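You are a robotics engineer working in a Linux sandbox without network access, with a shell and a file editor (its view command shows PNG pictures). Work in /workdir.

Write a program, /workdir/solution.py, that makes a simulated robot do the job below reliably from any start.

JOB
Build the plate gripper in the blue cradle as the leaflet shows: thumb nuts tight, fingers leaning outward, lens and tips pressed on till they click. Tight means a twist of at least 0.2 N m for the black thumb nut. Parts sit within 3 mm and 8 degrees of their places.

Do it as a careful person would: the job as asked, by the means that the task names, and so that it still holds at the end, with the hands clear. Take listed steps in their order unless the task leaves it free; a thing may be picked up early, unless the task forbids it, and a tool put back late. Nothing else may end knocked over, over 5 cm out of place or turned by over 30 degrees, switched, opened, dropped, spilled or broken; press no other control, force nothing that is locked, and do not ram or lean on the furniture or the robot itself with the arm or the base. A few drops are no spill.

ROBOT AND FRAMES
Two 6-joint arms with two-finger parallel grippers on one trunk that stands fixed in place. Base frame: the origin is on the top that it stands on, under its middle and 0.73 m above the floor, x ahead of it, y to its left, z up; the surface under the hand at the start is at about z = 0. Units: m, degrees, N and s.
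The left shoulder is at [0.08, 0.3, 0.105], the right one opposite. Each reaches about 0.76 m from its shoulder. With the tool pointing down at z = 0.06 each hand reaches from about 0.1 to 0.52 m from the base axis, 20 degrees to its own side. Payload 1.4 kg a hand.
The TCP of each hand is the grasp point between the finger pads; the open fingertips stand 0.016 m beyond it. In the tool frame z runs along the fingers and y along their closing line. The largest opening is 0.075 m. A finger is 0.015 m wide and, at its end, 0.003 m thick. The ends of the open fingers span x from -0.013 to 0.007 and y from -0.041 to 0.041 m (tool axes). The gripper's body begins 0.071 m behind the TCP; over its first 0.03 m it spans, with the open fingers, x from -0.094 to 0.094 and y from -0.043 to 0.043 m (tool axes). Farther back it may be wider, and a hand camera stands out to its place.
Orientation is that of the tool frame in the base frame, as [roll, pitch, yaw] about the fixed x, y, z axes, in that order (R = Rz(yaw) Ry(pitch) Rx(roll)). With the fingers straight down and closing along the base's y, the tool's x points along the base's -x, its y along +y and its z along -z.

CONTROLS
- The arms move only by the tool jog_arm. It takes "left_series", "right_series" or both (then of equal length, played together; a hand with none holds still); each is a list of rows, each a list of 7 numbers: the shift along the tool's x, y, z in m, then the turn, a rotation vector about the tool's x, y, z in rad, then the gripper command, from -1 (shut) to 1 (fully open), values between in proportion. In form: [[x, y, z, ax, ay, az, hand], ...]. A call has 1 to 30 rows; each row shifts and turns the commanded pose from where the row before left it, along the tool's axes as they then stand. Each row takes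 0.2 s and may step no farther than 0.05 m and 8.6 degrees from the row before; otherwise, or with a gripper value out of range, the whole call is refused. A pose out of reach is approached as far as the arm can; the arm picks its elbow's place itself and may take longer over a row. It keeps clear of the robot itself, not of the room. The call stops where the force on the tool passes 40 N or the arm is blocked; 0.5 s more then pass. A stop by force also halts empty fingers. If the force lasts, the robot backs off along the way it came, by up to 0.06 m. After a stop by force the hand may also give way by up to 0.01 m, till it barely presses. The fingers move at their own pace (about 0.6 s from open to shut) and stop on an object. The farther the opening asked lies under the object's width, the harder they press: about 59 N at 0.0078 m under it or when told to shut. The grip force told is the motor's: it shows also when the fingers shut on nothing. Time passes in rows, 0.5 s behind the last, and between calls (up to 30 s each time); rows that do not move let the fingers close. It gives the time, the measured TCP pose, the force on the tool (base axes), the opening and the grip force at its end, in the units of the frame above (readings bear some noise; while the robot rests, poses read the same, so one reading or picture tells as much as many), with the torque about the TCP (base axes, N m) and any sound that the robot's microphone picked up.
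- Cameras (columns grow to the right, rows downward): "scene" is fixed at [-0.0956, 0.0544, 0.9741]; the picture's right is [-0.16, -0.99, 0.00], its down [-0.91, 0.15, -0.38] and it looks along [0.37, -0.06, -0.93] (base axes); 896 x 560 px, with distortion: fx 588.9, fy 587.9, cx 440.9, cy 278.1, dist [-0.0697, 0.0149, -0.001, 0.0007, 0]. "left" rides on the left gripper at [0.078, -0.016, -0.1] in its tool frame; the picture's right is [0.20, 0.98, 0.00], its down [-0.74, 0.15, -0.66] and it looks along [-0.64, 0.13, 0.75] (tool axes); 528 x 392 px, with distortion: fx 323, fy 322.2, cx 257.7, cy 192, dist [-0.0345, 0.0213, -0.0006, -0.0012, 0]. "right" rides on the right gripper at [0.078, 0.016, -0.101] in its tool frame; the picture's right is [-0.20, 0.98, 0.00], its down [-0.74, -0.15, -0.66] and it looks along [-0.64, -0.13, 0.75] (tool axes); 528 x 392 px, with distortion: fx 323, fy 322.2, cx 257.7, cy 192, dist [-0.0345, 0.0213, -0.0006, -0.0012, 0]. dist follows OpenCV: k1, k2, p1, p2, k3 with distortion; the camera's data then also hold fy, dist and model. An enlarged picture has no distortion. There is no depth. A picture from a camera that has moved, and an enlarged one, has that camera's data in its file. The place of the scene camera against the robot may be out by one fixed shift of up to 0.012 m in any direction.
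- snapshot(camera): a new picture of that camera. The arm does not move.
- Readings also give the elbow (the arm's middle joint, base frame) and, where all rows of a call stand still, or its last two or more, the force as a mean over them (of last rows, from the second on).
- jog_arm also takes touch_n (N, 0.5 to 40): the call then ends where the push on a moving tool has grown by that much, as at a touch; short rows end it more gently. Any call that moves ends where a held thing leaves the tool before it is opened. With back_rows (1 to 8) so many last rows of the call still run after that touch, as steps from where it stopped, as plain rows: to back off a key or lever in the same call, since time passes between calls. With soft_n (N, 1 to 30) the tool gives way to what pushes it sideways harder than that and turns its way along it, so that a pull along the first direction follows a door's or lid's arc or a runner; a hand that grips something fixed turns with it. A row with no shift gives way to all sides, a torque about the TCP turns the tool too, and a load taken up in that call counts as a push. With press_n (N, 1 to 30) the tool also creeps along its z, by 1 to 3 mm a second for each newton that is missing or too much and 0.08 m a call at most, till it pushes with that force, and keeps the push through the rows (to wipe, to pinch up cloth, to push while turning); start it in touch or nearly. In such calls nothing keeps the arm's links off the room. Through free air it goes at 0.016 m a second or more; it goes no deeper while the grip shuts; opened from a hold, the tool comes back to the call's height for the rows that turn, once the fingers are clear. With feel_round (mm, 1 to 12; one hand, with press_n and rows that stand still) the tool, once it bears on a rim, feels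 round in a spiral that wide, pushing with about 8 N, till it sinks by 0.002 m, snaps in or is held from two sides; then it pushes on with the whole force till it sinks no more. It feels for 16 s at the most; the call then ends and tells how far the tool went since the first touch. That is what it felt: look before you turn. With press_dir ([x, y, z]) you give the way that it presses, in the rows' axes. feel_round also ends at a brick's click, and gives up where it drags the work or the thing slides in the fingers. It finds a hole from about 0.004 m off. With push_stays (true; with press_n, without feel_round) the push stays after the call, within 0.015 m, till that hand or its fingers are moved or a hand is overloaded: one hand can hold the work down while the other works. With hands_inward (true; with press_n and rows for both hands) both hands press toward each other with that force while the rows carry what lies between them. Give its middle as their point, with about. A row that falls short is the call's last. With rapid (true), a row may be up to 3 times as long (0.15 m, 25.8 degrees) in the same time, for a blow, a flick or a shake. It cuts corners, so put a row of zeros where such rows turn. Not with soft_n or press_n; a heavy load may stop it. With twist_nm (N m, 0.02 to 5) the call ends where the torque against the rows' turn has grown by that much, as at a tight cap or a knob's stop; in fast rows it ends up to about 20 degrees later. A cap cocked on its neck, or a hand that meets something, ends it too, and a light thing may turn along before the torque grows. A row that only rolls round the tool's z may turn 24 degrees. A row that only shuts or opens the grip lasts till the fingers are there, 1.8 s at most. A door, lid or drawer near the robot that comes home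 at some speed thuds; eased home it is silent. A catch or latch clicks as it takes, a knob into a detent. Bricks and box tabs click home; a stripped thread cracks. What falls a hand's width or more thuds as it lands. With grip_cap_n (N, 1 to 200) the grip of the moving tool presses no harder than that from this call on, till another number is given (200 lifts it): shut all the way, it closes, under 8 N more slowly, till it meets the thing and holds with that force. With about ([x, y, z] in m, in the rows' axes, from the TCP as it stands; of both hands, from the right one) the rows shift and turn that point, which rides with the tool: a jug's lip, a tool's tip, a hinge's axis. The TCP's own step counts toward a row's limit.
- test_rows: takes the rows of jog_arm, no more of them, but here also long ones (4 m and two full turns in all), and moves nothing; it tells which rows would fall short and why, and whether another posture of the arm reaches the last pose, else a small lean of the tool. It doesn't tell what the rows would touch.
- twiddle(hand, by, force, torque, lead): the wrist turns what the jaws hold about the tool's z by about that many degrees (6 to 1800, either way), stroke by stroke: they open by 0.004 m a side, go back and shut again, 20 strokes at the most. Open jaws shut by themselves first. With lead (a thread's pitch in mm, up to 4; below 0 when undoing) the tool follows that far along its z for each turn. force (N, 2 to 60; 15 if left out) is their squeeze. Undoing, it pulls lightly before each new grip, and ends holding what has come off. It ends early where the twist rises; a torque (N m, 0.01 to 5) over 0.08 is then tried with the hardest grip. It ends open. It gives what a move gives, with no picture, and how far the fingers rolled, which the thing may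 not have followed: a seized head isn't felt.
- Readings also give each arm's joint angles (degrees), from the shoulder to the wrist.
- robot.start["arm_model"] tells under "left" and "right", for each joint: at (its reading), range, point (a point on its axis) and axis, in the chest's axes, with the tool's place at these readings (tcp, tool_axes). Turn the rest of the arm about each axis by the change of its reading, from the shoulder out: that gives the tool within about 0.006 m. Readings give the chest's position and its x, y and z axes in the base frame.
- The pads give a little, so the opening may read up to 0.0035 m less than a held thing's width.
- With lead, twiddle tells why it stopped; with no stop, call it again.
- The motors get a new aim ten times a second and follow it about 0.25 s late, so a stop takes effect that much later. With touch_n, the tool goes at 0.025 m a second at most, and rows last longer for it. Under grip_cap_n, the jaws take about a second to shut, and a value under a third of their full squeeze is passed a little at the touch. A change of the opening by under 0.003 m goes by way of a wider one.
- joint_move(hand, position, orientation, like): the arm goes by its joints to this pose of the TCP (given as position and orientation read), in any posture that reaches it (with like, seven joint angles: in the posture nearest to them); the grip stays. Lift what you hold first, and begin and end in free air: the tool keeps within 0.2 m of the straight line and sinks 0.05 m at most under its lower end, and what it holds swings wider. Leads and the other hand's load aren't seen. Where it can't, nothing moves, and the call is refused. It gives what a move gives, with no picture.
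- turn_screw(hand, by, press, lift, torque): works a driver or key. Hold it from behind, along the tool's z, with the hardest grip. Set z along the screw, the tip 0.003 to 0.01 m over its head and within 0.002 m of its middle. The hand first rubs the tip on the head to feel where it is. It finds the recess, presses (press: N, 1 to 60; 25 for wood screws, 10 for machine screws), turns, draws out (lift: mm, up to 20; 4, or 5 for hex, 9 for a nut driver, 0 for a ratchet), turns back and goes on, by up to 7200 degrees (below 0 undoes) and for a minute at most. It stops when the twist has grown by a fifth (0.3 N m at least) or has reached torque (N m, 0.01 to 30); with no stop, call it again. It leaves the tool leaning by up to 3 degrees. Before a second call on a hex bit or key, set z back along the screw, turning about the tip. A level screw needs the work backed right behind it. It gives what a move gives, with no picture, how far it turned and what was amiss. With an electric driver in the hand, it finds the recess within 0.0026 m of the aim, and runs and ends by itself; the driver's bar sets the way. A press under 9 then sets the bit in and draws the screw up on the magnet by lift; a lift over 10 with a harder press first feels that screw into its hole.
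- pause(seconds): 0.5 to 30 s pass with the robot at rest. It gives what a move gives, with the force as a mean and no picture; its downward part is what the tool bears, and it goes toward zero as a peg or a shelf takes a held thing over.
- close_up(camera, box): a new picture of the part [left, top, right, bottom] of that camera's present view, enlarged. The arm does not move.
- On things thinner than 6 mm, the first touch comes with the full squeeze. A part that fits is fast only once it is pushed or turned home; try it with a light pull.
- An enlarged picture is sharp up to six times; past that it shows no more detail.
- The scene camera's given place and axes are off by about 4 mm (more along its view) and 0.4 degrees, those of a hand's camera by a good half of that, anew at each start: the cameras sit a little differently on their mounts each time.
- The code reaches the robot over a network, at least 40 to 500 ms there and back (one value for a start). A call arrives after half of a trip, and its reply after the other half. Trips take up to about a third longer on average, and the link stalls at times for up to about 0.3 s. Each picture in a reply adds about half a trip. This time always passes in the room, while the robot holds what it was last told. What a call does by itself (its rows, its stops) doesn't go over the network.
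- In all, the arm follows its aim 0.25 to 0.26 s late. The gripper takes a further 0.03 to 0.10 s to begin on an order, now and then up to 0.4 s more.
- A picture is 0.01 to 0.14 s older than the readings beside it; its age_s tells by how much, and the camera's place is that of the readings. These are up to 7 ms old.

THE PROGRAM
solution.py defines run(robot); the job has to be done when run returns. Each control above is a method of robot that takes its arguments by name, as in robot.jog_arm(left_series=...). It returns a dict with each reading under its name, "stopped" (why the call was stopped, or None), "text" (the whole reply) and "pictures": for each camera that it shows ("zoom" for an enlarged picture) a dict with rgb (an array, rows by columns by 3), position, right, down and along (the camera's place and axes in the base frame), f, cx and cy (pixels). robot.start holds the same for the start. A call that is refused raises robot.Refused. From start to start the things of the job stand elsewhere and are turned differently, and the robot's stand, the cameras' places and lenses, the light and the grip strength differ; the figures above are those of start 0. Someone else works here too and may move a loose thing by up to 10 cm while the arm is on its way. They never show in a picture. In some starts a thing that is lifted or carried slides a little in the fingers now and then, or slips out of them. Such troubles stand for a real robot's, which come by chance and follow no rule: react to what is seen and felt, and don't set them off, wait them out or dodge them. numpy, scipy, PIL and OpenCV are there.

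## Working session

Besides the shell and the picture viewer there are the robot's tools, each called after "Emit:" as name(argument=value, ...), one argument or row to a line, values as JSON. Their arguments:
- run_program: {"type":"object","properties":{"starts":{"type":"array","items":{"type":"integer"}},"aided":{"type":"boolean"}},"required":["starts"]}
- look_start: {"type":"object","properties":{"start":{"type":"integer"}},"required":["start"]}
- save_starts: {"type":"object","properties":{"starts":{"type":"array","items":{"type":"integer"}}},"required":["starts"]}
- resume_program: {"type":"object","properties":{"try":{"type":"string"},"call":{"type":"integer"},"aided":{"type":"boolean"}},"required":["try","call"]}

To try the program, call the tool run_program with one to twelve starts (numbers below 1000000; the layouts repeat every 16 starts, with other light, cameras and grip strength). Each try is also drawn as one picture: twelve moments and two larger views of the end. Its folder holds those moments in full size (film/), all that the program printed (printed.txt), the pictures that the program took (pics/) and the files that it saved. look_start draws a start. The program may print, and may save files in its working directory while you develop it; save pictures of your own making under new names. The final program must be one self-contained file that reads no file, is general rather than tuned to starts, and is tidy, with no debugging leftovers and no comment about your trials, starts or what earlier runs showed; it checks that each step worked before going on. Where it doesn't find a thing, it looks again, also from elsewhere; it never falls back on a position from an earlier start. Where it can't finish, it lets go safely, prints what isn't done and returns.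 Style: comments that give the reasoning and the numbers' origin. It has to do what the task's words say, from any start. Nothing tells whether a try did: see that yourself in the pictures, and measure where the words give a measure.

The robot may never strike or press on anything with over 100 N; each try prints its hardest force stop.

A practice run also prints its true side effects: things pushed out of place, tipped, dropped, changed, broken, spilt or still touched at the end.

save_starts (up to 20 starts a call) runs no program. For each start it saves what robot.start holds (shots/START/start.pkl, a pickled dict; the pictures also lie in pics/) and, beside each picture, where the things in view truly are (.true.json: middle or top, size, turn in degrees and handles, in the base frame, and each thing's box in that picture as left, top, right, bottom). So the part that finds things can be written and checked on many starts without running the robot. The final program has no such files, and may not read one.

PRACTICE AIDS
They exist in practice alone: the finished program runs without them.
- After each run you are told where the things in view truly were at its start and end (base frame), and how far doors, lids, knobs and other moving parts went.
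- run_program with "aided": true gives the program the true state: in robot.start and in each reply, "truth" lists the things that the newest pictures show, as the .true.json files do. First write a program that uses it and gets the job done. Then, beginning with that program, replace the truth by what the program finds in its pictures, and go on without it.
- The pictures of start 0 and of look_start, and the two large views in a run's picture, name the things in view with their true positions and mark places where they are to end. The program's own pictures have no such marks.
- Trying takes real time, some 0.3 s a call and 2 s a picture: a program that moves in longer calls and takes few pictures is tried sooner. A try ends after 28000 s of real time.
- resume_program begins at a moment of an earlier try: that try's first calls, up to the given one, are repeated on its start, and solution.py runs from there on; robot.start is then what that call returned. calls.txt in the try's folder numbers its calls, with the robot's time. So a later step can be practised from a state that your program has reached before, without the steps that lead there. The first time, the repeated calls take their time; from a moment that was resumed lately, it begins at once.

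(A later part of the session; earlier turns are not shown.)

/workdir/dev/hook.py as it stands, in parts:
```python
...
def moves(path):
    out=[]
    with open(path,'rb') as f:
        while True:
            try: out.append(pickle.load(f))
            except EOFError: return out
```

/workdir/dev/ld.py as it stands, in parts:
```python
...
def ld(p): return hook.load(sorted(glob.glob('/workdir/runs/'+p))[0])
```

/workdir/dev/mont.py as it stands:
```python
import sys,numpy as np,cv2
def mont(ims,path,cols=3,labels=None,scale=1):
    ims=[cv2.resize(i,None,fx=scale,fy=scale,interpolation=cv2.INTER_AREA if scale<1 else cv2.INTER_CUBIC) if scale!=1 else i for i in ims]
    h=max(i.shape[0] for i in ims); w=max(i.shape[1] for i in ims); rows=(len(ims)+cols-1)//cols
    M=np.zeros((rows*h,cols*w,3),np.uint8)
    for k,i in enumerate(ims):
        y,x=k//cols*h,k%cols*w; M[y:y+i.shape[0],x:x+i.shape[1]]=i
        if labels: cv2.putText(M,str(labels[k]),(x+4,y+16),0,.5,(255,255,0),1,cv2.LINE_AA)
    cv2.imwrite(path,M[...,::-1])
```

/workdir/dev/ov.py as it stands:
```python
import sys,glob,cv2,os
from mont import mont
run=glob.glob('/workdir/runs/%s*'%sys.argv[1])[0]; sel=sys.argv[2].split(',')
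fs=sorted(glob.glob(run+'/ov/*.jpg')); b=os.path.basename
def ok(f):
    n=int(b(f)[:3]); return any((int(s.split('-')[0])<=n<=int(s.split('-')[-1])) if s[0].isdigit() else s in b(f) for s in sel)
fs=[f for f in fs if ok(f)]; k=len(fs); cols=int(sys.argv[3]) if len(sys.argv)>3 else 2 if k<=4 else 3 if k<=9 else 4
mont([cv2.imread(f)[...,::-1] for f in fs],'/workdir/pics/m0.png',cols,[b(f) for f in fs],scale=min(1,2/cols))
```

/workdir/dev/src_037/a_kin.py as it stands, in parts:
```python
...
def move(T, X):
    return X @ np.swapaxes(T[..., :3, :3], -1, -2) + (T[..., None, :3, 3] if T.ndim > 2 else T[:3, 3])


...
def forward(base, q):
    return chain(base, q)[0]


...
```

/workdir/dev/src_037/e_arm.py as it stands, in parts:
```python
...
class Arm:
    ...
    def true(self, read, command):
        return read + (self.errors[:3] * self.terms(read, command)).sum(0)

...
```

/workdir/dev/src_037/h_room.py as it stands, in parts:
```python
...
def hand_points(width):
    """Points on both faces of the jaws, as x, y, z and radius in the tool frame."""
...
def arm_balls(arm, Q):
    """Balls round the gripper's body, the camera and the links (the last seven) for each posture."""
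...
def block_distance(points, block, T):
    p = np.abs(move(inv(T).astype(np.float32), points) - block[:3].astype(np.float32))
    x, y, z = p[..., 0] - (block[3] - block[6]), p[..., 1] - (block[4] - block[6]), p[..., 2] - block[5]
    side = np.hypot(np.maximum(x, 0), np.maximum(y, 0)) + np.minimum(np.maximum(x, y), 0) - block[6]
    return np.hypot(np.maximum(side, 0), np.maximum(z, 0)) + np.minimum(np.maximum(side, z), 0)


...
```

```bash
cd /workdir/dev; ls ../runs/037_start29/ov ../runs/039_start45/ov | tail -30; cat ../runs/037_start29/printed.txt; python ov.py 037_start29 hover,down,grip,up,back 3; sed -n 60,161p ../src/a_kin.py
```

```text
../runs/037_start29/ov:
089_locate.jpg
090_hover.jpg
092_down.jpg
094_grip.jpg
096_up.jpg
098_back.jpg

../runs/039_start45/ov:
066_lookat.jpg
067_lookclose.jpg
072_lookat.jpg
073_lookclose.jpg
075_lookat.jpg
076_lookclose.jpg
080_lookat.jpg
081_lookclose.jpg
086_lookat.jpg
090_locate.jpg
095_lost.jpg
099_lookat.jpg
100_lookclose.jpg
102_lookat.jpg
103_lookclose.jpg
106_lookat.jpg
True [ 757.62 -141.44    0.75]
hover [-4.5   0.28 28.47 -0.35 -0.05  0.02] [-7.   0.1 -0.3] 30.9 30.0
down [-2.43  0.97 -2.42  0.23  0.42  0.09] [-6.52 -0.95  2.97] 31.1 32.0
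grip [-0.56 -0.37 -2.67  0.42  0.38 -0.02] [-6.31 -0.99  2.58] 18.4 30.0
up [-21.34  -3.25   4.19  -0.14   1.41  -0.15] [ 5.5 -0.2 -0.4] 15.7 47.0
back [-99.21 -18.68  12.71  -0.17   0.84   0.17] [ 0.5  0.1 -0.1] 15.7 86.0


def move(T, X):
    return X @ np.swapaxes(T[..., :3, :3], -1, -2) + (T[..., None, :3, 3] if T.ndim > 2 else T[:3, 3])


def shifted(T, d):
    return pose(p=d) @ T


def nudge(T, origin, x):
    """T shifted by x[:3] and turned by x[3:] about origin."""
    R = rot(x[3:])
    return pose(R, origin - R @ origin + x[:3]) @ T


def gap(A, B):
    """Shift and turn that lead from pose A to pose B, in the axes they are given in."""
    return np.r_[B[:3, 3] - A[:3, 3], rotvec(B[:3, :3] @ A[:3, :3].T)]


def blend(A, B, t):
    return nudge(A, A[:3, 3], gap(A, B) * t)


def yaw_of(T):
    return np.arctan2(T[..., 1, 0], T[..., 0, 0])


def level(T, z=0.0):
    return flat(T[0, 3], T[1, 3], yaw_of(T), z)


def wrap(angle):
    return (angle + np.pi) % (2 * np.pi) - np.pi


# ----------------------------------------------------------------------------
# Kinematics. The lengths are those of robot.start["arm_model"]. The joints are
# yaw, three pitches, wrist swing and roll; the TCP lies 44 mm off the roll axis.
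# ----------------------------------------------------------------------------

SHOULDER = np.array([0.02, 0.0, 0.105])
UPPER_ARM = np.array([0.0, 0.0, 0.26403])
FOREARM = np.array([-0.060, 0.0, 0.245])
WRIST = np.array([0.0, 0.0, 0.074])
TOOL = np.array([0.044, 0.0, 0.1663])
BASES = {"left": np.array([0.06, 0.3, 0.0]), "right": np.array([0.06, -0.3, 0.0])}
LIMITS = np.array([[-148, 148], [-88, 118], [2, 175], [-88, 88], [-88, 88], [-118, 118]]) * DEG


def chain(base, q):
    """Tool pose, and a point on and the direction of each joint's axis."""
    q = np.moveaxis(np.asarray(q, float), -1, 0)
    R1 = spin(2, q[0])
    R2, R3, R4 = (R1 @ spin(1, a) for a in np.cumsum(q[1:4], 0))
    R6 = R4 @ spin(0, q[4]) @ spin(2, q[5])
    p2 = base + R1 @ SHOULDER
    p3 = p2 + R2 @ UPPER_ARM
    p4 = p3 + R3 @ FOREARM
    p5 = p4 + R4 @ WRIST
    points = np.stack([base + 0 * p2, p2, p3, p4, p5, p5], -2)
    axes = np.stack([R1[..., 2], R1[..., 1], R1[..., 1], R1[..., 1], R4[..., 0], R6[..., 2]], -2)
    return pose(R6, p5 + R6 @ TOOL), points, axes


def forward(base, q):
    return chain(base, q)[0]


def jacobian(base, q, point):
    _, points, axes = chain(base, q)
    return np.vstack([np.cross(axes, point - points).T, axes.T])


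def inverse(base, T):
    """Joint angles for tool poses, elbow up; NaN beyond the stretched arm."""
    R = T[..., :3, :3]
    w = T[..., :3, 3] - R @ TOOL - base
    q1 = np.arctan2(w[..., 1], w[..., 0])
    R = spin(2, -q1) @ R
    pitch = np.arctan2(R[..., 0, 2], R[..., 2, 2]) % (2 * np.pi)
    q5 = -np.arcsin(np.clip(R[..., 1, 2], -1, 1))
    q6 = np.arctan2(R[..., 1, 0], R[..., 1, 1])
    r = np.hypot(w[..., 0], w[..., 1]) - SHOULDER[0] - WRIST[2] * np.sin(pitch)
    z = w[..., 2] - SHOULDER[2] - WRIST[2] * np.cos(pitch)
    a, b = UPPER_ARM[2], np.linalg.norm(FOREARM)
    c = (r * r + z * z - a * a - b * b) / (2 * a * b)
    bend = np.arccos(np.where(np.abs(c) <= 1, c, np.nan))
    q2 = np.arctan2(r, z) - np.arctan2(b * np.sin(bend), a + b * np.cos(bend))
    q3 = bend - np.arctan2(FOREARM[0], FOREARM[2])
    return np.stack([q1, q2, q3, pitch - q2 - q3, q5, q6], -1)


def read_pose(reply, hand):
    R = Rotation.from_euler("xyz", reply[hand + "_orientation"], degrees=True)
    return pose(R.as_matrix(), reply[hand + "_position"])


def camera_pose(picture):
    u, _, v = np.linalg.svd(np.array([picture[k] for k in ("right", "down", "along")]).T)
    return pose(u @ v, picture["position"])
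```

View /workdir/pics/m0.png

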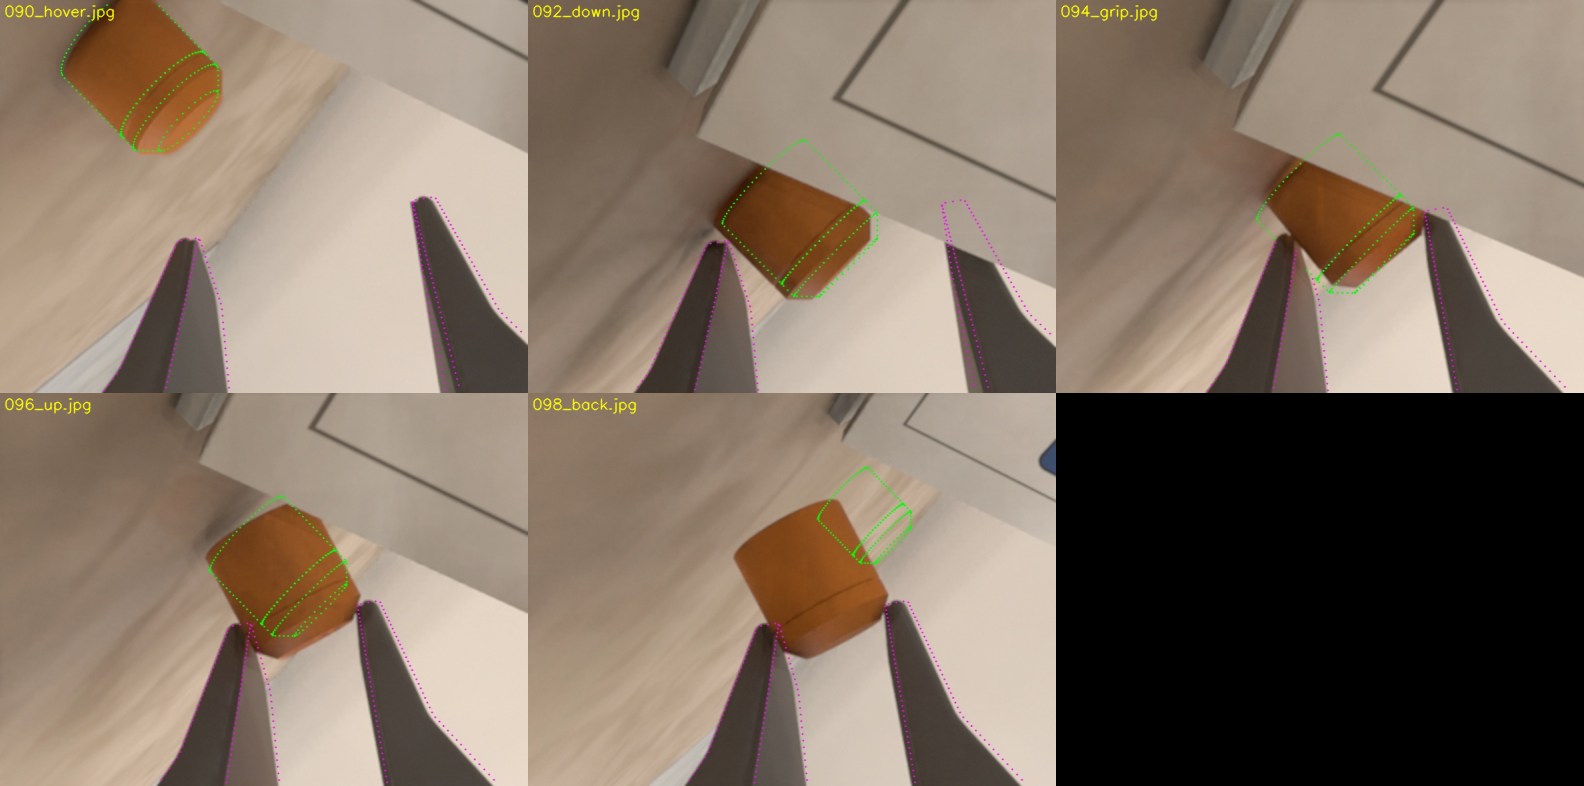

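```bash
cd /workdir/dev; cat ../runs/039_start93/log.txt | cut -c1-200; tail -22 ../runs/039_start93/calls.txt | cut -c1-160; cat hook.py; cat ld.py
```

```text
62 135 hunt ['tip'] [ 0.16 -0.33  0.  ]
66 178 hunt ['tip'] [ 0.74 -0.14  0.  ]
70 199 hunt [] [ 0.52 -0.14  0.03]
72 206 gone finger [ 0.52 -0.14 -0.  ] 0.21 0.81
73 206 hunt ['finger'] [ 0.65 -0.34  0.03]
76 215 hunt ['finger'] [ 0.52 -0.14 -0.  ]
79 223 hunt ['finger'] [ 0.73 -0.12  0.03]
82 234 hunt ['finger'] [ 0.62 -0.08  0.03]
86 247 hunt ['finger'] [ 0.49 -0.26  0.  ]
89 256 hunt ['finger'] [ 0.47 -0.17  0.03]
92 264 hunt ['finger'] [ 0.16 -0.34  0.  ]
95 286 NEWKEYS {'left hand out of reach, approached as far as the arm can': 'row 8 (row 8: the arm would meet the other arm; short by 0.008 m and 1.0 degrees)'}
99 292 hunt ['finger'] [ 0.11 -0.35  0.03]
103 307 hunt ['finger'] [ 0.43 -0.31  0.  ]
108 325 hunt ['finger'] [ 0.52 -0.13  0.  ]
111 334 plan tip right (0, 10.5, 17, 40, 64, 0) False 4.76 0.72 31.00
114 347 locate tip [-3.75 -0.03 -2.09 -0.02  0.09  0.  ] 0.65
116 355 at pinch [-1.85  0.75 -2.99 -0.16  0.9   0.22] [-1.66 -0.34  3.85]
117 357 gripped 16.20 17.00 8.30
119 359 load [ -3.9   -2.29  -1.87 -15.91   7.42   1.48] 0.42 0.62
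119 359 put back 10 [ 0.66 -0.14  0.  ] [12.03 46.22 72.67  4.93 -1.81 20.91]
120 366 NEWKEYS {'stopped in row 5 (right hand)': 'the held thing left the tool; the commanded pose is now the measured one'}
120 366 STOPPED stopped in row 5 (right hand): the held thing left the tool; the commanded pose is now the measured one
120 366 TROUBLE stopped in row 5 (right hand): the held thing left the tool; the commanded pose is now the measured one
120 366 recover: lost tip [ 0.75 -0.14  0.02]
123 370 hunt ['finger', 'tip'] [ 0.52 -0.14 -0.  ]
126 377 hunt ['finger', 'tip'] [ 0.75 -0.14  0.  ]
129 386 hunt ['finger', 'tip'] [ 0.69 -0.11  0.03]
113 347.2 s close_up
114 349.2 s close_up
115 352.5 s jog_arm
116 355.1 s jog_arm
117 356.8 s jog_arm
118 359.4 s jog_arm
119 359.5 s close_up
120 366.4 s jog_arm
121 366.5 s close_up
122 367.4 s joint_move
123 370.3 s jog_arm
124 377.1 s jog_arm
125 377.2 s close_up
126 379.8 s close_up
127 386.1 s jog_arm
128 386.2 s close_up
129 388.6 s close_up
130 399.1 s jog_arm
131 403.5 s jog_arm
132 403.6 s close_up
133 405.8 s close_up
134 413.6 s jog_arm
"""development only: logs calls, saves and loads states"""
import pickle,time,os,json,sys,copy,io
import numpy as np, cv2
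STOP=(); PROXY=None; SHOW=True; SAVE=True; DUMP=True
np.set_printoptions(precision=2,suppress=True,linewidth=200)
KEYS={'pictures','left_mean force','right_mean force',"left joints allow a turn about the tool's z of","right joints allow a turn about the tool's z of"}
class Proxy:
    def __init__(s,robot):
        global PROXY; PROXY=s
        s._r=robot; s.start=robot.start; s.Refused=robot.Refused; s.n=0; s.t=0; s.k0=False
    def __getattr__(s,k):
        if k.startswith('_'): raise AttributeError(k)
        f=getattr(s._r,k)
        def g(**a):
            r=f(**a); s.n+=1; s.t=r.get('time_s',s.t)
            if k!='close_up':
                with open('replies.txt','a') as o: o.write(json.dumps([s.n,k,{x:y for x,y in r.items() if x not in('pictures','text','truth')}],default=str)+'\n')
            new=[x for x in r if x not in KEYS and k!='close_up']; KEYS.update(new)
            if s.k0 and new: log('NEWKEYS',{x:str(r[x])[:150] for x in new})
            s.k0|=k!='close_up'
            if r.get('heard'): log('HEARD',r['heard'])
            if r.get('stopped'): log('STOPPED',r['stopped'][:110])
            return r
        return g
def six(x): return np.r_[x[:3]*1e3,np.degrees(x[3:])]
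def log(*a):
    t=' '.join('%.2f'%x if isinstance(x,(float,np.floating)) else str(x) for x in a)
    if PROXY is None: print(t); return
    with open('log.txt','a') as o: o.write('%d %.0f %s\n'%(PROXY.n,PROXY.t,t))
def show(view,things,tag):
    if not SHOW: return
    from c_vision import Edges
    im=cv2.resize((255*(view.rgb/255.)**.7).astype(np.uint8),None,fx=1.5,fy=1.5,interpolation=cv2.INTER_CUBIC)
    for i,th in enumerate(things):
        for p in (Edges(view,*th,[t for t in things if t is not th]).u+.5)*1.5-.5: cv2.circle(im,(int(round(p[0]*8)),int(round(p[1]*8))),6,[(0,255,0),(255,0,255),(0,255,255)][min(i,2)],-1,cv2.LINE_AA,3)
    if PROXY and DUMP:
        from g_kinds import KINDS
        from d_parts import CRADLE
        names={id(k.shape):k.name for k in KINDS.values()}; names[id(CRADLE)]='cradle'
        os.makedirs('vw',exist_ok=True)
        pickle.dump(dict(png=cv2.imencode('.png',view.rgb)[1],f=view.f,c=view.c,camera=view.camera,tool=view.tool,width=view.arm.width,things=[(names.get(id(s)),T) for s,T in things]),open('vw/%03d_%s.pkl'%(PROXY.n,tag),'wb'))
    d='ov' if PROXY else '/workdir/pics/ov'; os.makedirs(d,exist_ok=True); cv2.imwrite('%s/%03d_%s.jpg'%(d,PROXY.n if PROXY else len(os.listdir(d)),tag),im[...,::-1])
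class P(pickle.Pickler):
    def persistent_id(s,o):
        n=type(o).__name__
        if n=='Kind': return 'K'+o.name
        if n=='Proxy': return 'P'
        if PROXY and o is PROXY.Refused: return 'R'
    def reducer_override(s,o):
        if type(o).__name__=='HandView': return (remake,(),{k:v for k,v in o.__dict__.items() if k not in('cache','F')},None,None,setview)
        return NotImplemented
def remake():
    from e_arm import HandView
    return HandView.__new__(HandView)
def setview(v,d):
    from c_vision import OPPONENT
    v.__dict__.update(d); v.cache={}
class U(pickle.Unpickler):
    def persistent_load(s,k):
        from g_kinds import KINDS
        return PROXY if k=='P' else (PROXY.Refused if PROXY else KeyError) if k=='R' else KINDS[k[1:]]
def save(job,name):
    if not SAVE or PROXY is None: return
    with open('s%03d_%s.pkl'%(PROXY.n,name),'wb') as f: P(f).dump(job)
def load(path):
    job=U(open(path,'rb')).load()
    for a in job.arms:
        if not hasattr(a,'lags'): a.lags=np.radians(np.outer([1,-1],[.45,.8,.9,.65,.7,.55])); a.last_way=np.zeros(6); a.last_lag=np.zeros(6)
        a.__dict__.setdefault('clicked',False)
        if not hasattr(a,'weight'): a.weight=0.; a.burden=np.zeros(3)
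        if 'read' not in a.__dict__:
            from a_kin import inverse,read_pose; a.read=inverse(a.told_base,read_pose(a.reply,a.hand))
    for k,v in dict(load=None,leads=[],visited=[],failures=[],trying=None,handy=[]).items(): job.__dict__.setdefault(k,v)
    if isinstance(job.leads,list): job.leads={}
    if 'bare' not in job.__dict__:
        from f_table import ground_map; job.bare=ground_map(job.views,'table')
    if PROXY: job.refused=PROXY.Refused
    for p in job.parts: p.__dict__.setdefault('slack',False)
    if PROXY: PROXY.n=int(os.path.basename(path)[1:4])
    return job
def moved(arm,path):
    if PROXY is None: return
    with open('moves.pkl','ab') as f: pickle.dump(dict(n=PROXY.n,t=PROXY.t,h=arm.hand,path=np.array(path),read=arm.read,q=arm.q,force=arm.force,torque=arm.reply[arm.hand+'_ft_torque'],stopped=arm.reply['stopped'],width=arm.width),f)
def moves(path):
    out=[]
    with open(path,'rb') as f:
        while True:
            try: out.append(pickle.load(f))
            except EOFError: return out
import sys,glob,pickle,time; sys.path[:0]=['/workdir/src','/workdir/dev']
from l_build import *
import hook
def ld(p): return hook.load(sorted(glob.glob('/workdir/runs/'+p))[0])
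```

View /workdir/runs/039_start93/film.png

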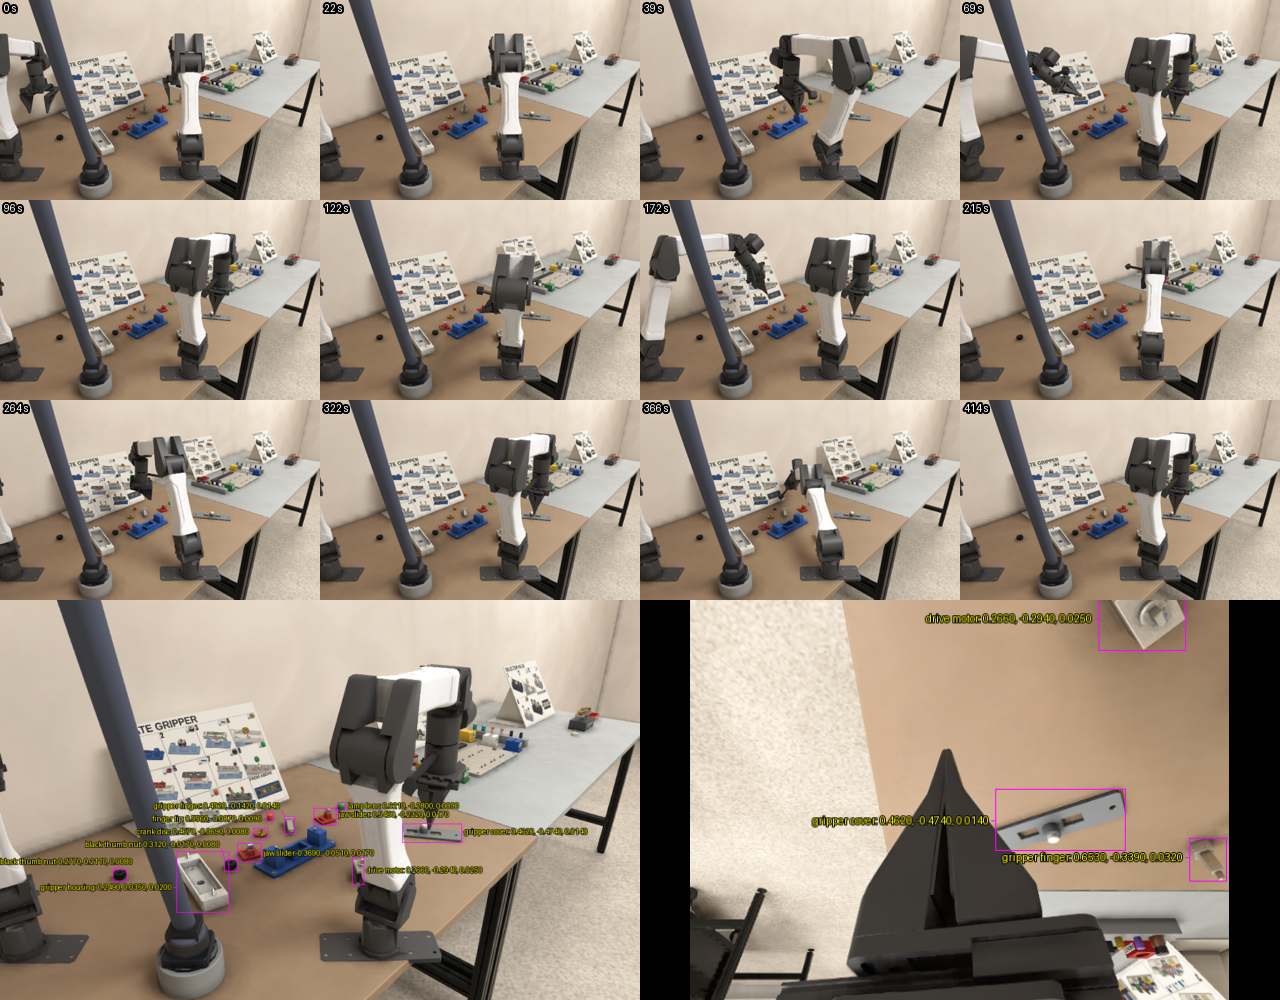

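```bash
cd /workdir/dev; ls ../runs/039_start93/ov | tr '\n' ' '; python ov.py 039_start93 72-78,109-110 3; cat ../src/i_survey.py
```

```text
065_lookat.jpg 066_lookclose.jpg 070_lookat.jpg 072_gone.jpg 072_lookat.jpg 073_lookclose.jpg 075_lookat.jpg 076_lookclose.jpg 078_lookat.jpg 079_lookclose.jpg 081_lookat.jpg 082_lookclose.jpg 085_lookat.jpg 086_lookclose.jpg 088_lookat.jpg 089_lookclose.jpg 091_lookat.jpg 092_lookclose.jpg 098_lookat.jpg 099_lookclose.jpg 102_lookat.jpg 103_lookclose.jpg 107_lookat.jpg 108_lookclose.jpg 110_lookat.jpg 111_lookclose.jpg 114_locate.jpg 119_load.jpg 121_lost.jpg 125_lookat.jpg 126_lookclose.jpg 128_lookat.jpg 129_lookclose.jpg 132_lookat.jpg 133_lookclose.jpg from h_room import *  # build: skip


# ----------------------------------------------------------------------------
# Getting to know the table: the cradle, the arms' errors, the leaflet, the parts
# ----------------------------------------------------------------------------

# Azimuths and the wrist's bend. The hand hides 36 degrees of a picture that is 78 wide; a second sweep,
# if the first is not enough, looks in between and farther out.
SWEEPS = (((-105, -70, -35, 0, PARKED), 84), ((-88, -52, -18, 18, PARKED), 70))
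FOUND = .42  # true fits score 0.5 to 0.8, fits on other things under 0.4
ON_TABLE = loose(15, 1.5, .7, 15)
TALLEST = max(kind.height for kind in KINDS.values())


def blobs(mask, least):
    """The connected patches of a mask, largest first."""
    n, label, stats, _ = cv2.connectedComponentsWithStats(mask.astype(np.uint8))
    return [label == i for i in 1 + np.argsort(-stats[1:, 4]) if stats[i, 4] >= least]


def middle_of(patch):
    return np.argwhere(patch).mean(0)[::-1]


def turned(kind, spot):
    """Upright poses at a spot, in steps of yaw that move the part's ends by some 7 mm."""
    step = 5 if kind.shape.radius > .06 else 15
    poses = flat(0, 0, np.arange(0, kind.period or 1, step) * DEG)
    return shifted(poses, spot * [1, 1, 0] - (poses[:, :3, :3] @ kind.shape.centre) * [1, 1, 0])


def coloured(view, kind, T, hiders=()):
    """The share of the part's pixels that have its colour."""
    masks = colours(view)
    inside = view.mask([(kind.shape, T)], -1) & masks["free"] & ~view.mask(hiders)
    return masks[kind.colour][inside].mean() if inside.any() else 0.0


class Surveyor(Room):
    def __init__(self, robot):
        super().__init__([Arm(robot, hand) for hand in BASES])
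        self.sightings, self.views = [], []
        self.bare = None  # for each cell of the grid, how many views have shown bare table there

    def travel(self, arm, goal, held=None, skip=()):
        if not arm.synced:
            arm.sync()
        if np.abs(goal - arm.q).max() > 1.5 * DEG:
            width = arm.width if held else max(arm.width, arm.aim)
            arm.follow(between(arm, arm.q, goal) if self.leaflet is None else self.route(arm, goal, width, held, skip))

    def park(self, arm):
        self.travel(arm, stance(arm, PARKED))

    def find_mount(self, arm):
        """Where the camera really sits on the hand, from its picture of the open fingers."""
        view = arm.look(move(arm.tool, hand_points(FULL_OPENING)[:60, :3]))
        view.place(arm.told_mount, [])
        shape = jaws(round(arm.width, 4))
        shift, _ = slide(view, shape, np.eye(4), 45)
        start = pose(p=view.camera[:3, :2] @ shift * .125 / view.f)  # the fingers are 0.125 m from the lens
        T, score, _ = fit([view], shape, start, loose(2.5, 2.5, .25, .25), (8, 5, 3, 2, 1.3, .9), anchor=np.eye(4))
        if score > .33:  # half of the fingers' edges are black on black
            arm.mount = inv(T) @ arm.told_mount

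    def sight_cradle(self, view):
        """Look for the blue cradle in a wide view, and measure it in a close-up."""
        for patch in blobs(colours(view)["blue"], 900)[:2]:
            spot = view.ground(middle_of(patch), .015)
            poses = flat(spot[0], spot[1], np.arange(0, 180, 5) * DEG)
            T, score, _ = search(view, CRADLE, poses, .07, loose(30, 20, 4, 10))
            if score > FOUND and Edges(view, CRADLE, T).seen > .5 and abs(T[2, 3]) < .05:
                return self.measure_cradle(view.arm, T, loose(5, 5, 1, 1))
        return False

    def measure_cradle(self, arm, guess, prior):
        view = arm.look(move(guess, CRADLE.corners))
        T, score, H = search(view, CRADLE, [guess], .025, prior)
        if score < FOUND:
            return False
        if self.cradle is None:
            self.cradle = flat(T[0, 3], T[1, 3], yaw_of(T))
        if abs(wrap(yaw_of(T) - yaw_of(self.cradle))) > np.pi / 2:
            T = T @ flat(0, 0, np.pi)
        self.learn(view, T, H)
        return True

    def learn(self, view, cradle, information):
        self.sightings.append(Sighting(view, cradle, information))
        before, self.cradle = self.cradle, calibrate(self.arms, self.sightings, self.cradle)
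        for part in self.parts:
            if part.seat:
                part.T = self.cradle @ inv(before) @ part.T

    def map_table(self):
        """Find the leaflet's stand and the table's edges, which the arms must keep clear of."""
        table, pale = (ground_map([view.renew() for view in self.views], colour) for colour in ("table", "pale"))
        leaflet, match = find_leaflet(self.views, table, pale)
        if match < .5:
            return False
        self.leaflet, self.bare = leaflet, table
        bare = cv2.morphologyEx((table > pale / 2).astype(np.uint8), cv2.MORPH_OPEN, np.ones((4, 4)))
        cells = GRID[blobs(cv2.dilate(bare, np.ones((3, 3))), 1)[0]]
        cells = cells[move(inv(self.leaflet), cells)[:, 0] < STAND_DEPTH + .02]  # the leaflet stands by the wall
        cells = np.r_[cells, move(self.leaflet, np.array([[.8 * STAND_DEPTH, s * BOARD_WIDTH / 2, 0] for s in BOTH]))]
        self.outline = ConvexHull(cv2.approxPolyDP(
            cv2.convexHull(cells[:, :2].astype(np.float32)), CELL, True)[:, 0]).equations
        return True

    def calibrate_arm(self, arm, count=7):
        """See the cradle from postures that differ as much as possible."""
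        Q = self.viewpoints(arm, move(self.cradle, CRADLE.centre), (.2, .26, .33, .42), 0)
        chosen = [arm.q]
        for _ in range(count if len(Q) else 0):
            apart = np.linalg.norm((Q[:, None] - chosen) * [2, 1.5, 1, 1, 1.5, .5], axis=2).min(1)
            chosen.append(Q[apart.argmax()])
        for q in sorted(chosen[1:], key=lambda q: q[5]):
            try:
                self.travel(arm, q)
            except Trouble:
                continue
            self.measure_cradle(arm, self.cradle, loose(10, 10, 2, 2))
        self.park(arm)

    def sweep(self, arm, azimuths, wrist):
        """Look over the table. The fingers are first seen against it, at as many places as that takes."""
        for azimuth in (-20, -70, 10, -45):
            if arm.mount is arm.told_mount:
                arm.aim = FULL_OPENING
                self.travel(arm, stance(arm, azimuth))
                self.find_mount(arm)
        arm.aim = 0.0  # shut jaws hide less
        for azimuth in azimuths:
            self.travel(arm, stance(arm, azimuth, wrist))
            self.views.append(arm.look())
            self.sight_cradle(self.views[-1])

    def survey(self):
        for azimuths, wrist in SWEEPS:
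            for arm in self.arms:
                self.sweep(arm, azimuths, wrist)
            if self.cradle is not None and self.map_table():
                break
        else:
            raise Trouble("the %s is not to be seen" % ("blue cradle" if self.cradle is None else "leaflet's stand"))
        self.floor = TALLEST
        for arm in self.arms:
            self.calibrate_arm(arm)
        self.map_table()
        self.find_parts(self.views)

    def on_table(self, points):
        """Which points lie over the part of the table where things can stand."""
        u = move(inv(self.leaflet), points)
        ok = (points[..., :2] @ self.outline[:, :2].T + self.outline[:, 2]).max(-1) < -.01
        ok &= (u[..., 0] < -.004) | (np.abs(u[..., 1]) > BOARD_WIDTH / 2 + .004)
        for base in BASES.values():
            ok &= (np.abs(points - base)[..., :2] > BASE_PLATE).any(-1)
        return ok & (np.linalg.norm(points[..., :2] - POLE[0, :2], axis=-1) > .06)

    def strangers(self, view, colour):
        """Patches of a colour on the table that no known thing accounts for: (size in m, pixel, whole)."""
        masks = colours(view)
        ground = view.ground(np.dstack(np.meshgrid(*map(np.arange, view.rgb.shape[1::-1]))))
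        if "room" not in view.cache:
            covered = behind_trunk(view.eye, ground, .01) | view.mask([(BOARD, self.leaflet @ BOARD_LEAN)], 5)
            view.cache["room"] = self.on_table(ground) & (np.linalg.norm(ground - view.eye, axis=2) < .85) & ~covered
        mask = masks[colour] & view.cache["room"] & ~view.mask(self.solids(), 5 if colour == "plain" else 3)
        if colour == "plain":
            mask = cv2.morphologyEx(mask.astype(np.uint8), cv2.MORPH_CLOSE, np.ones((3, 3)))
        mask = cv2.morphologyEx(mask.astype(np.uint8), cv2.MORPH_OPEN, np.ones((5, 5) if colour == "plain" else (3, 3)))
        border = cv2.dilate(np.pad(~masks["free"][2:-2, 2:-2], 2, constant_values=True).astype(np.uint8), np.ones((5, 5)))
        found = []
        for patch in blobs(mask, 25)[:12]:
            u = middle_of(patch)
            scale = np.linalg.norm(view.ground(u) - view.eye) / view.f
            found.append((np.sqrt(patch.sum()) * scale, u, not border[patch].any()))
        return found

    def identify(self, view, kinds, pixel, reach):
        """The kind that fits best at a pixel: (score, part)."""
        best = (0.0, None)
        for kind in kinds:
            poses = turned(kind, view.ground(pixel, kind.shape.centre[2]))
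            T, score, _ = search(view, kind.shape, poses, reach * kind.shape.radius + .004, ON_TABLE)
            if coloured(view, kind, T) > .4 and Edges(view, kind.shape, T).seen > .45 and self.is_free(kind, T):
                best = max(best, (score, Part(kind, T, score)), key=lambda b: b[0])
        view.forget()
        return best

    def is_free(self, kind, T, skip=(), room=-.003):
        """Whether a part could stand there without sticking in another."""
        points = move(T, kind.shape.P[::4])
        return self.on_table(move(T, kind.shape.centre)) and all(
            block_distance(points, block, U).min() > room for blocks, U in self.blocks(skip) for block in blocks
            if np.linalg.norm(U[:2, 3] - T[:2, 3]) < .25)

    def missing(self, name):
        return NEEDED[name] - sum(p.kind.name == name for p in self.parts)

    def find_parts(self, views):
        """Add the parts that the views show and that are not known yet; the easiest to tell come first."""
        groups = (["slider"], ["disc"], ["lens"], ["tip"], ["housing", "cover"], ["motor"], ["nut"], ["finger"])
        for names in groups:
            tried = set()
            while any(self.missing(name) > 0 for name in names):
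                kinds = [KINDS[name] for name in names if self.missing(name) > 0]
                low, high = KINDS[names[0]].patch
                candidates = [(not whole, np.linalg.norm(view.ground(u) - view.eye), i, tuple(u.round()))
                              for i, view in enumerate(views) for size, u, whole in self.strangers(view, kinds[0].colour)
                              if low < size / MM < high]
                results = []
                for cut, _, i, u in sorted(c for c in candidates if c[2:] not in tried):
                    results.append(self.identify(views[i], kinds, np.array(u), .9 if cut else .6))
                    if results[-1][0] < FOUND:
                        tried.add((i, u))
                    elif results[-1][0] > FOUND + .13 and not cut:
                        break
                score, part = max(results + [(0, None)], key=lambda r: r[0])
                if score < FOUND:
                    break
                self.parts.append(part)
```

View /workdir/pics/m0.png

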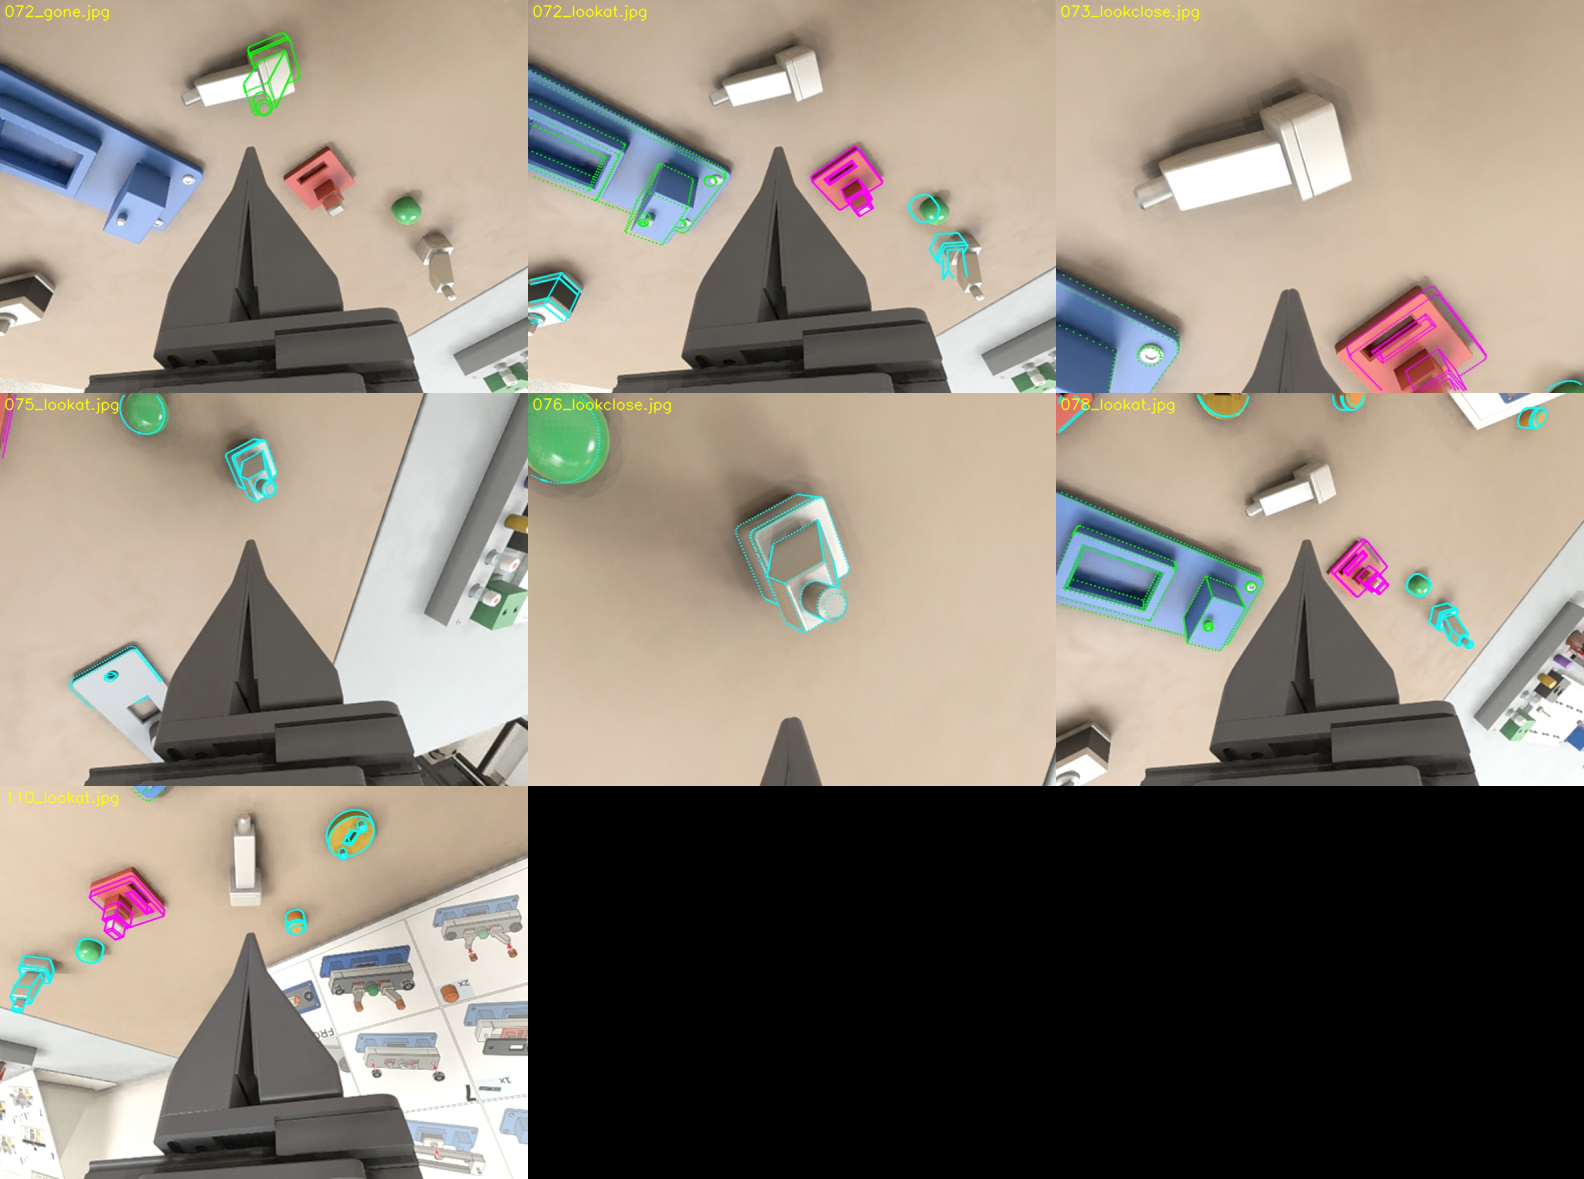

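```bash
cd /workdir/dev; cat > q20.py <<'E'
from ld import *
run=sys.argv[1]
job=ld(run+'/s*survey*')
ms=hook.moves(glob.glob('/workdir/runs/'+run+'/moves.pkl')[0])
ref=ld('039_start29/s*survey*')
f=min([p for p in ref.parts if p.kind.name=='finger'],key=lambda p:p.T[0,3]); print(f.T[:3,3])
for m in ms:
    arm=[a for a in job.arms if a.hand==m['h']][0]
    P=m['path']
    P=np.concatenate([np.linspace(a,b,4) for a,b in zip(P,P[1:])])
    Q=np.array([arm.true(q,q) for q in P])
    balls,r,n=arm_balls(arm,Q)
    fine=move(forward(arm.base,Q),hand_points(round(m['width'],3))[:,:3])
    X=np.concatenate([fine,balls],1); rr=np.r_[np.zeros(fine.shape[1]),r]
    d=np.min([block_distance(X,b,f.T)-rr for b in f.kind.blocks],0)
    i,j=np.unravel_index(d.argmin(),d.shape)
    if d.min()<.06: print(m['n'],round(m['t']),m['h'],round(d.min()*1e3),i//4,len(P)//4,j-fine.shape[1],(Q[i]/DEG).round(),m['stopped'])
E
python q20.py 039_start93; python q20.py 039_start29; cat ../runs/039_start93/printed.txt; grep -n "heard\|HEARD" ../runs/039_start93/log.txt; ls ../runs/039_start93/film
```

```text
[ 0.53 -0.14  0.  ]
71 206 right 30 13 18 -305 [12. 39. 56. 74. -0. 99.] None
74 215 right 18 0 13 -301 [11. 39. 60. 72. -1. 99.] None
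80 234 right 59 1 17 -313 [ 14.  17.  89.  47.  -1. 102.] None
90 264 right 53 5 9 -313 [ 23.  32.  68.  71.   2. -68.] None
93 277 right 59 0 25 -313 [ 23.  31.  69.  72.   1. -69.] None
112 347 right 41 2 25 -302 [17. 37. 58. 58. -2.  7.] None
116 355 right 53 6 10 13 [ 8. 75. 39.  8. -8. 35.] None
117 357 right 53 0 1 13 [ 8. 75. 39.  8. -8. 35.] None
118 359 right 53 0 10 13 [ 8. 75. 39.  8. -8. 35.] None
120 366 right -16 22 23 13 [12. 46. 73.  5. -2. 21.] stopped in row 5 (right hand): the held thing left the tool; the commanded pose is now the measured one
124 377 right 48 17 24 -301 [15. 35. 61. 58. -1. 42.] None
127 386 right 27 3 17 -301 [14. 33. 68. 55. -1. 59.] None
[ 0.53 -0.14  0.  ]
87 289 right 32 12 13 -311 [ 24.  40.  54.  77.   1. -99.] None
89 300 right 33 0 30 -308 [ 24.  40.  54.  77.   1. -99.] None
101 333 right 26 27 30 13 [12. 37. 85.  6.  4.  5.] None
102 334 right 26 1 2 13 [12. 37. 85.  5.  3.  5.] None
103 336 right 24 0 5 13 [12. 38. 86.  4.  3.  5.] None
104 337 right 25 0 2 13 [12. 37. 86.  5.  3.  5.] None
105 339 right 25 0 9 13 [12. 37. 85.  5.  3.  5.] None
106 345 right 34 0 24 13 [12. 35. 82. 11.  4.  5.] None
tip (0, 10.5, 17, 40, 64, 0) 0.723
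T stopped in row 5 (right hand): the held thing left the tool; the commanded pose is now the measured one
00_0s.png
01_22s.png
02_39s.png
03_69s.png
04_96s.png
05_122s.png
06_172s.png
07_215s.png
08_264s.png
09_322s.png
10_366s.png
11_414s.png
```

```bash
cd /workdir/dev; python - <<'E'
import cv2,glob,os
from mont import mont
fs=sorted(glob.glob('/workdir/runs/039_start93/film/*.png'))
ims=[cv2.imread(f)[...,::-1] for f in fs]; print(ims[0].shape)
h,w=ims[0].shape[:2]
c=[cv2.resize(i[int(h*.45):int(h*.72),int(w*.35):int(w*.62)],None,fx=3,fy=3,interpolation=cv2.INTER_CUBIC) for i in ims]
o=[cv2.resize(cv2.imread(f)[...,::-1],c[0].shape[1::-1]) for f in sorted(glob.glob('/workdir/runs/039_start93/ov/*.jpg'))[:3]]
mont([c[i] for i in (0,3,4,5,6,7)]+o,'/workdir/pics/m0.png',3,[os.path.basename(fs[i]) for i in (0,3,4,5,6,7)]+['65','66','70'])
E
sed -n 60,73p ../runs/039_start93/calls.txt; ls ../runs/039_start93; grep -h '^\[7[01],' ../runs/039_start93/replies.txt | cut -c1-1200
```

```text
(400, 640, 3)
60 129.4 s jog_arm
61 129.5 s close_up
62 135.3 s jog_arm
63 171.9 s jog_arm
64 177.5 s jog_arm
65 177.6 s close_up
66 178.9 s close_up
67 188.1 s jog_arm
68 193.6 s jog_arm
69 199.3 s jog_arm
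70 199.4 s close_up
71 205.7 s jog_arm
72 205.8 s close_up
73 209.8 s close_up
calls.txt
film
film.png
log.txt
moves.pkl
ov
pics
printed.txt
replies.txt
s099_survey.pkl
s111_planned.pkl
s120_trouble.pkl
solution.py
vw
[71, "jog_arm", {"stopped": null, "time_s": 205.7, "left_position": [0.1987, 0.3969, 0.165], "left_orientation": [179.8, 3.0, -145.0], "left_wrist_force": [-0.1, -0.1, 0.6], "left_ft_torque": [0.01, 0.01, 0.0], "left_grip_width": 0.0, "left_finger_force": 42.8, "left_joint angles": [-34.8, -14.7, 0.0, 107.8, 84.0, 90.2, 0.2], "left_elbow": [0.0204, 0.2689, 0.3599], "right_position": [0.5023, -0.1554, 0.099], "right_orientation": [175.6, -2.0, 89.6], "right_wrist_force": [-0.9, -0.4, -1.0], "right_ft_torque": [0.01, 0.0, 0.02], "right_grip_width": 0.0, "right_finger_force": 37.6, "right_joint angles": [12.5, 38.0, 0.0, 60.3, 77.0, 89.1, 103.0], "right_elbow": [0.2393, -0.2599, 0.3121], "right joints allow a turn about the tool's z of": [10.0, -40.0], "chest position": [0.0001, -0.0, 0.105], "chest axes": [[1.0, 0.0, 0.0], [0.0, 1.0, 0.0], [0.0, 0.0, 1.0]]}]
```

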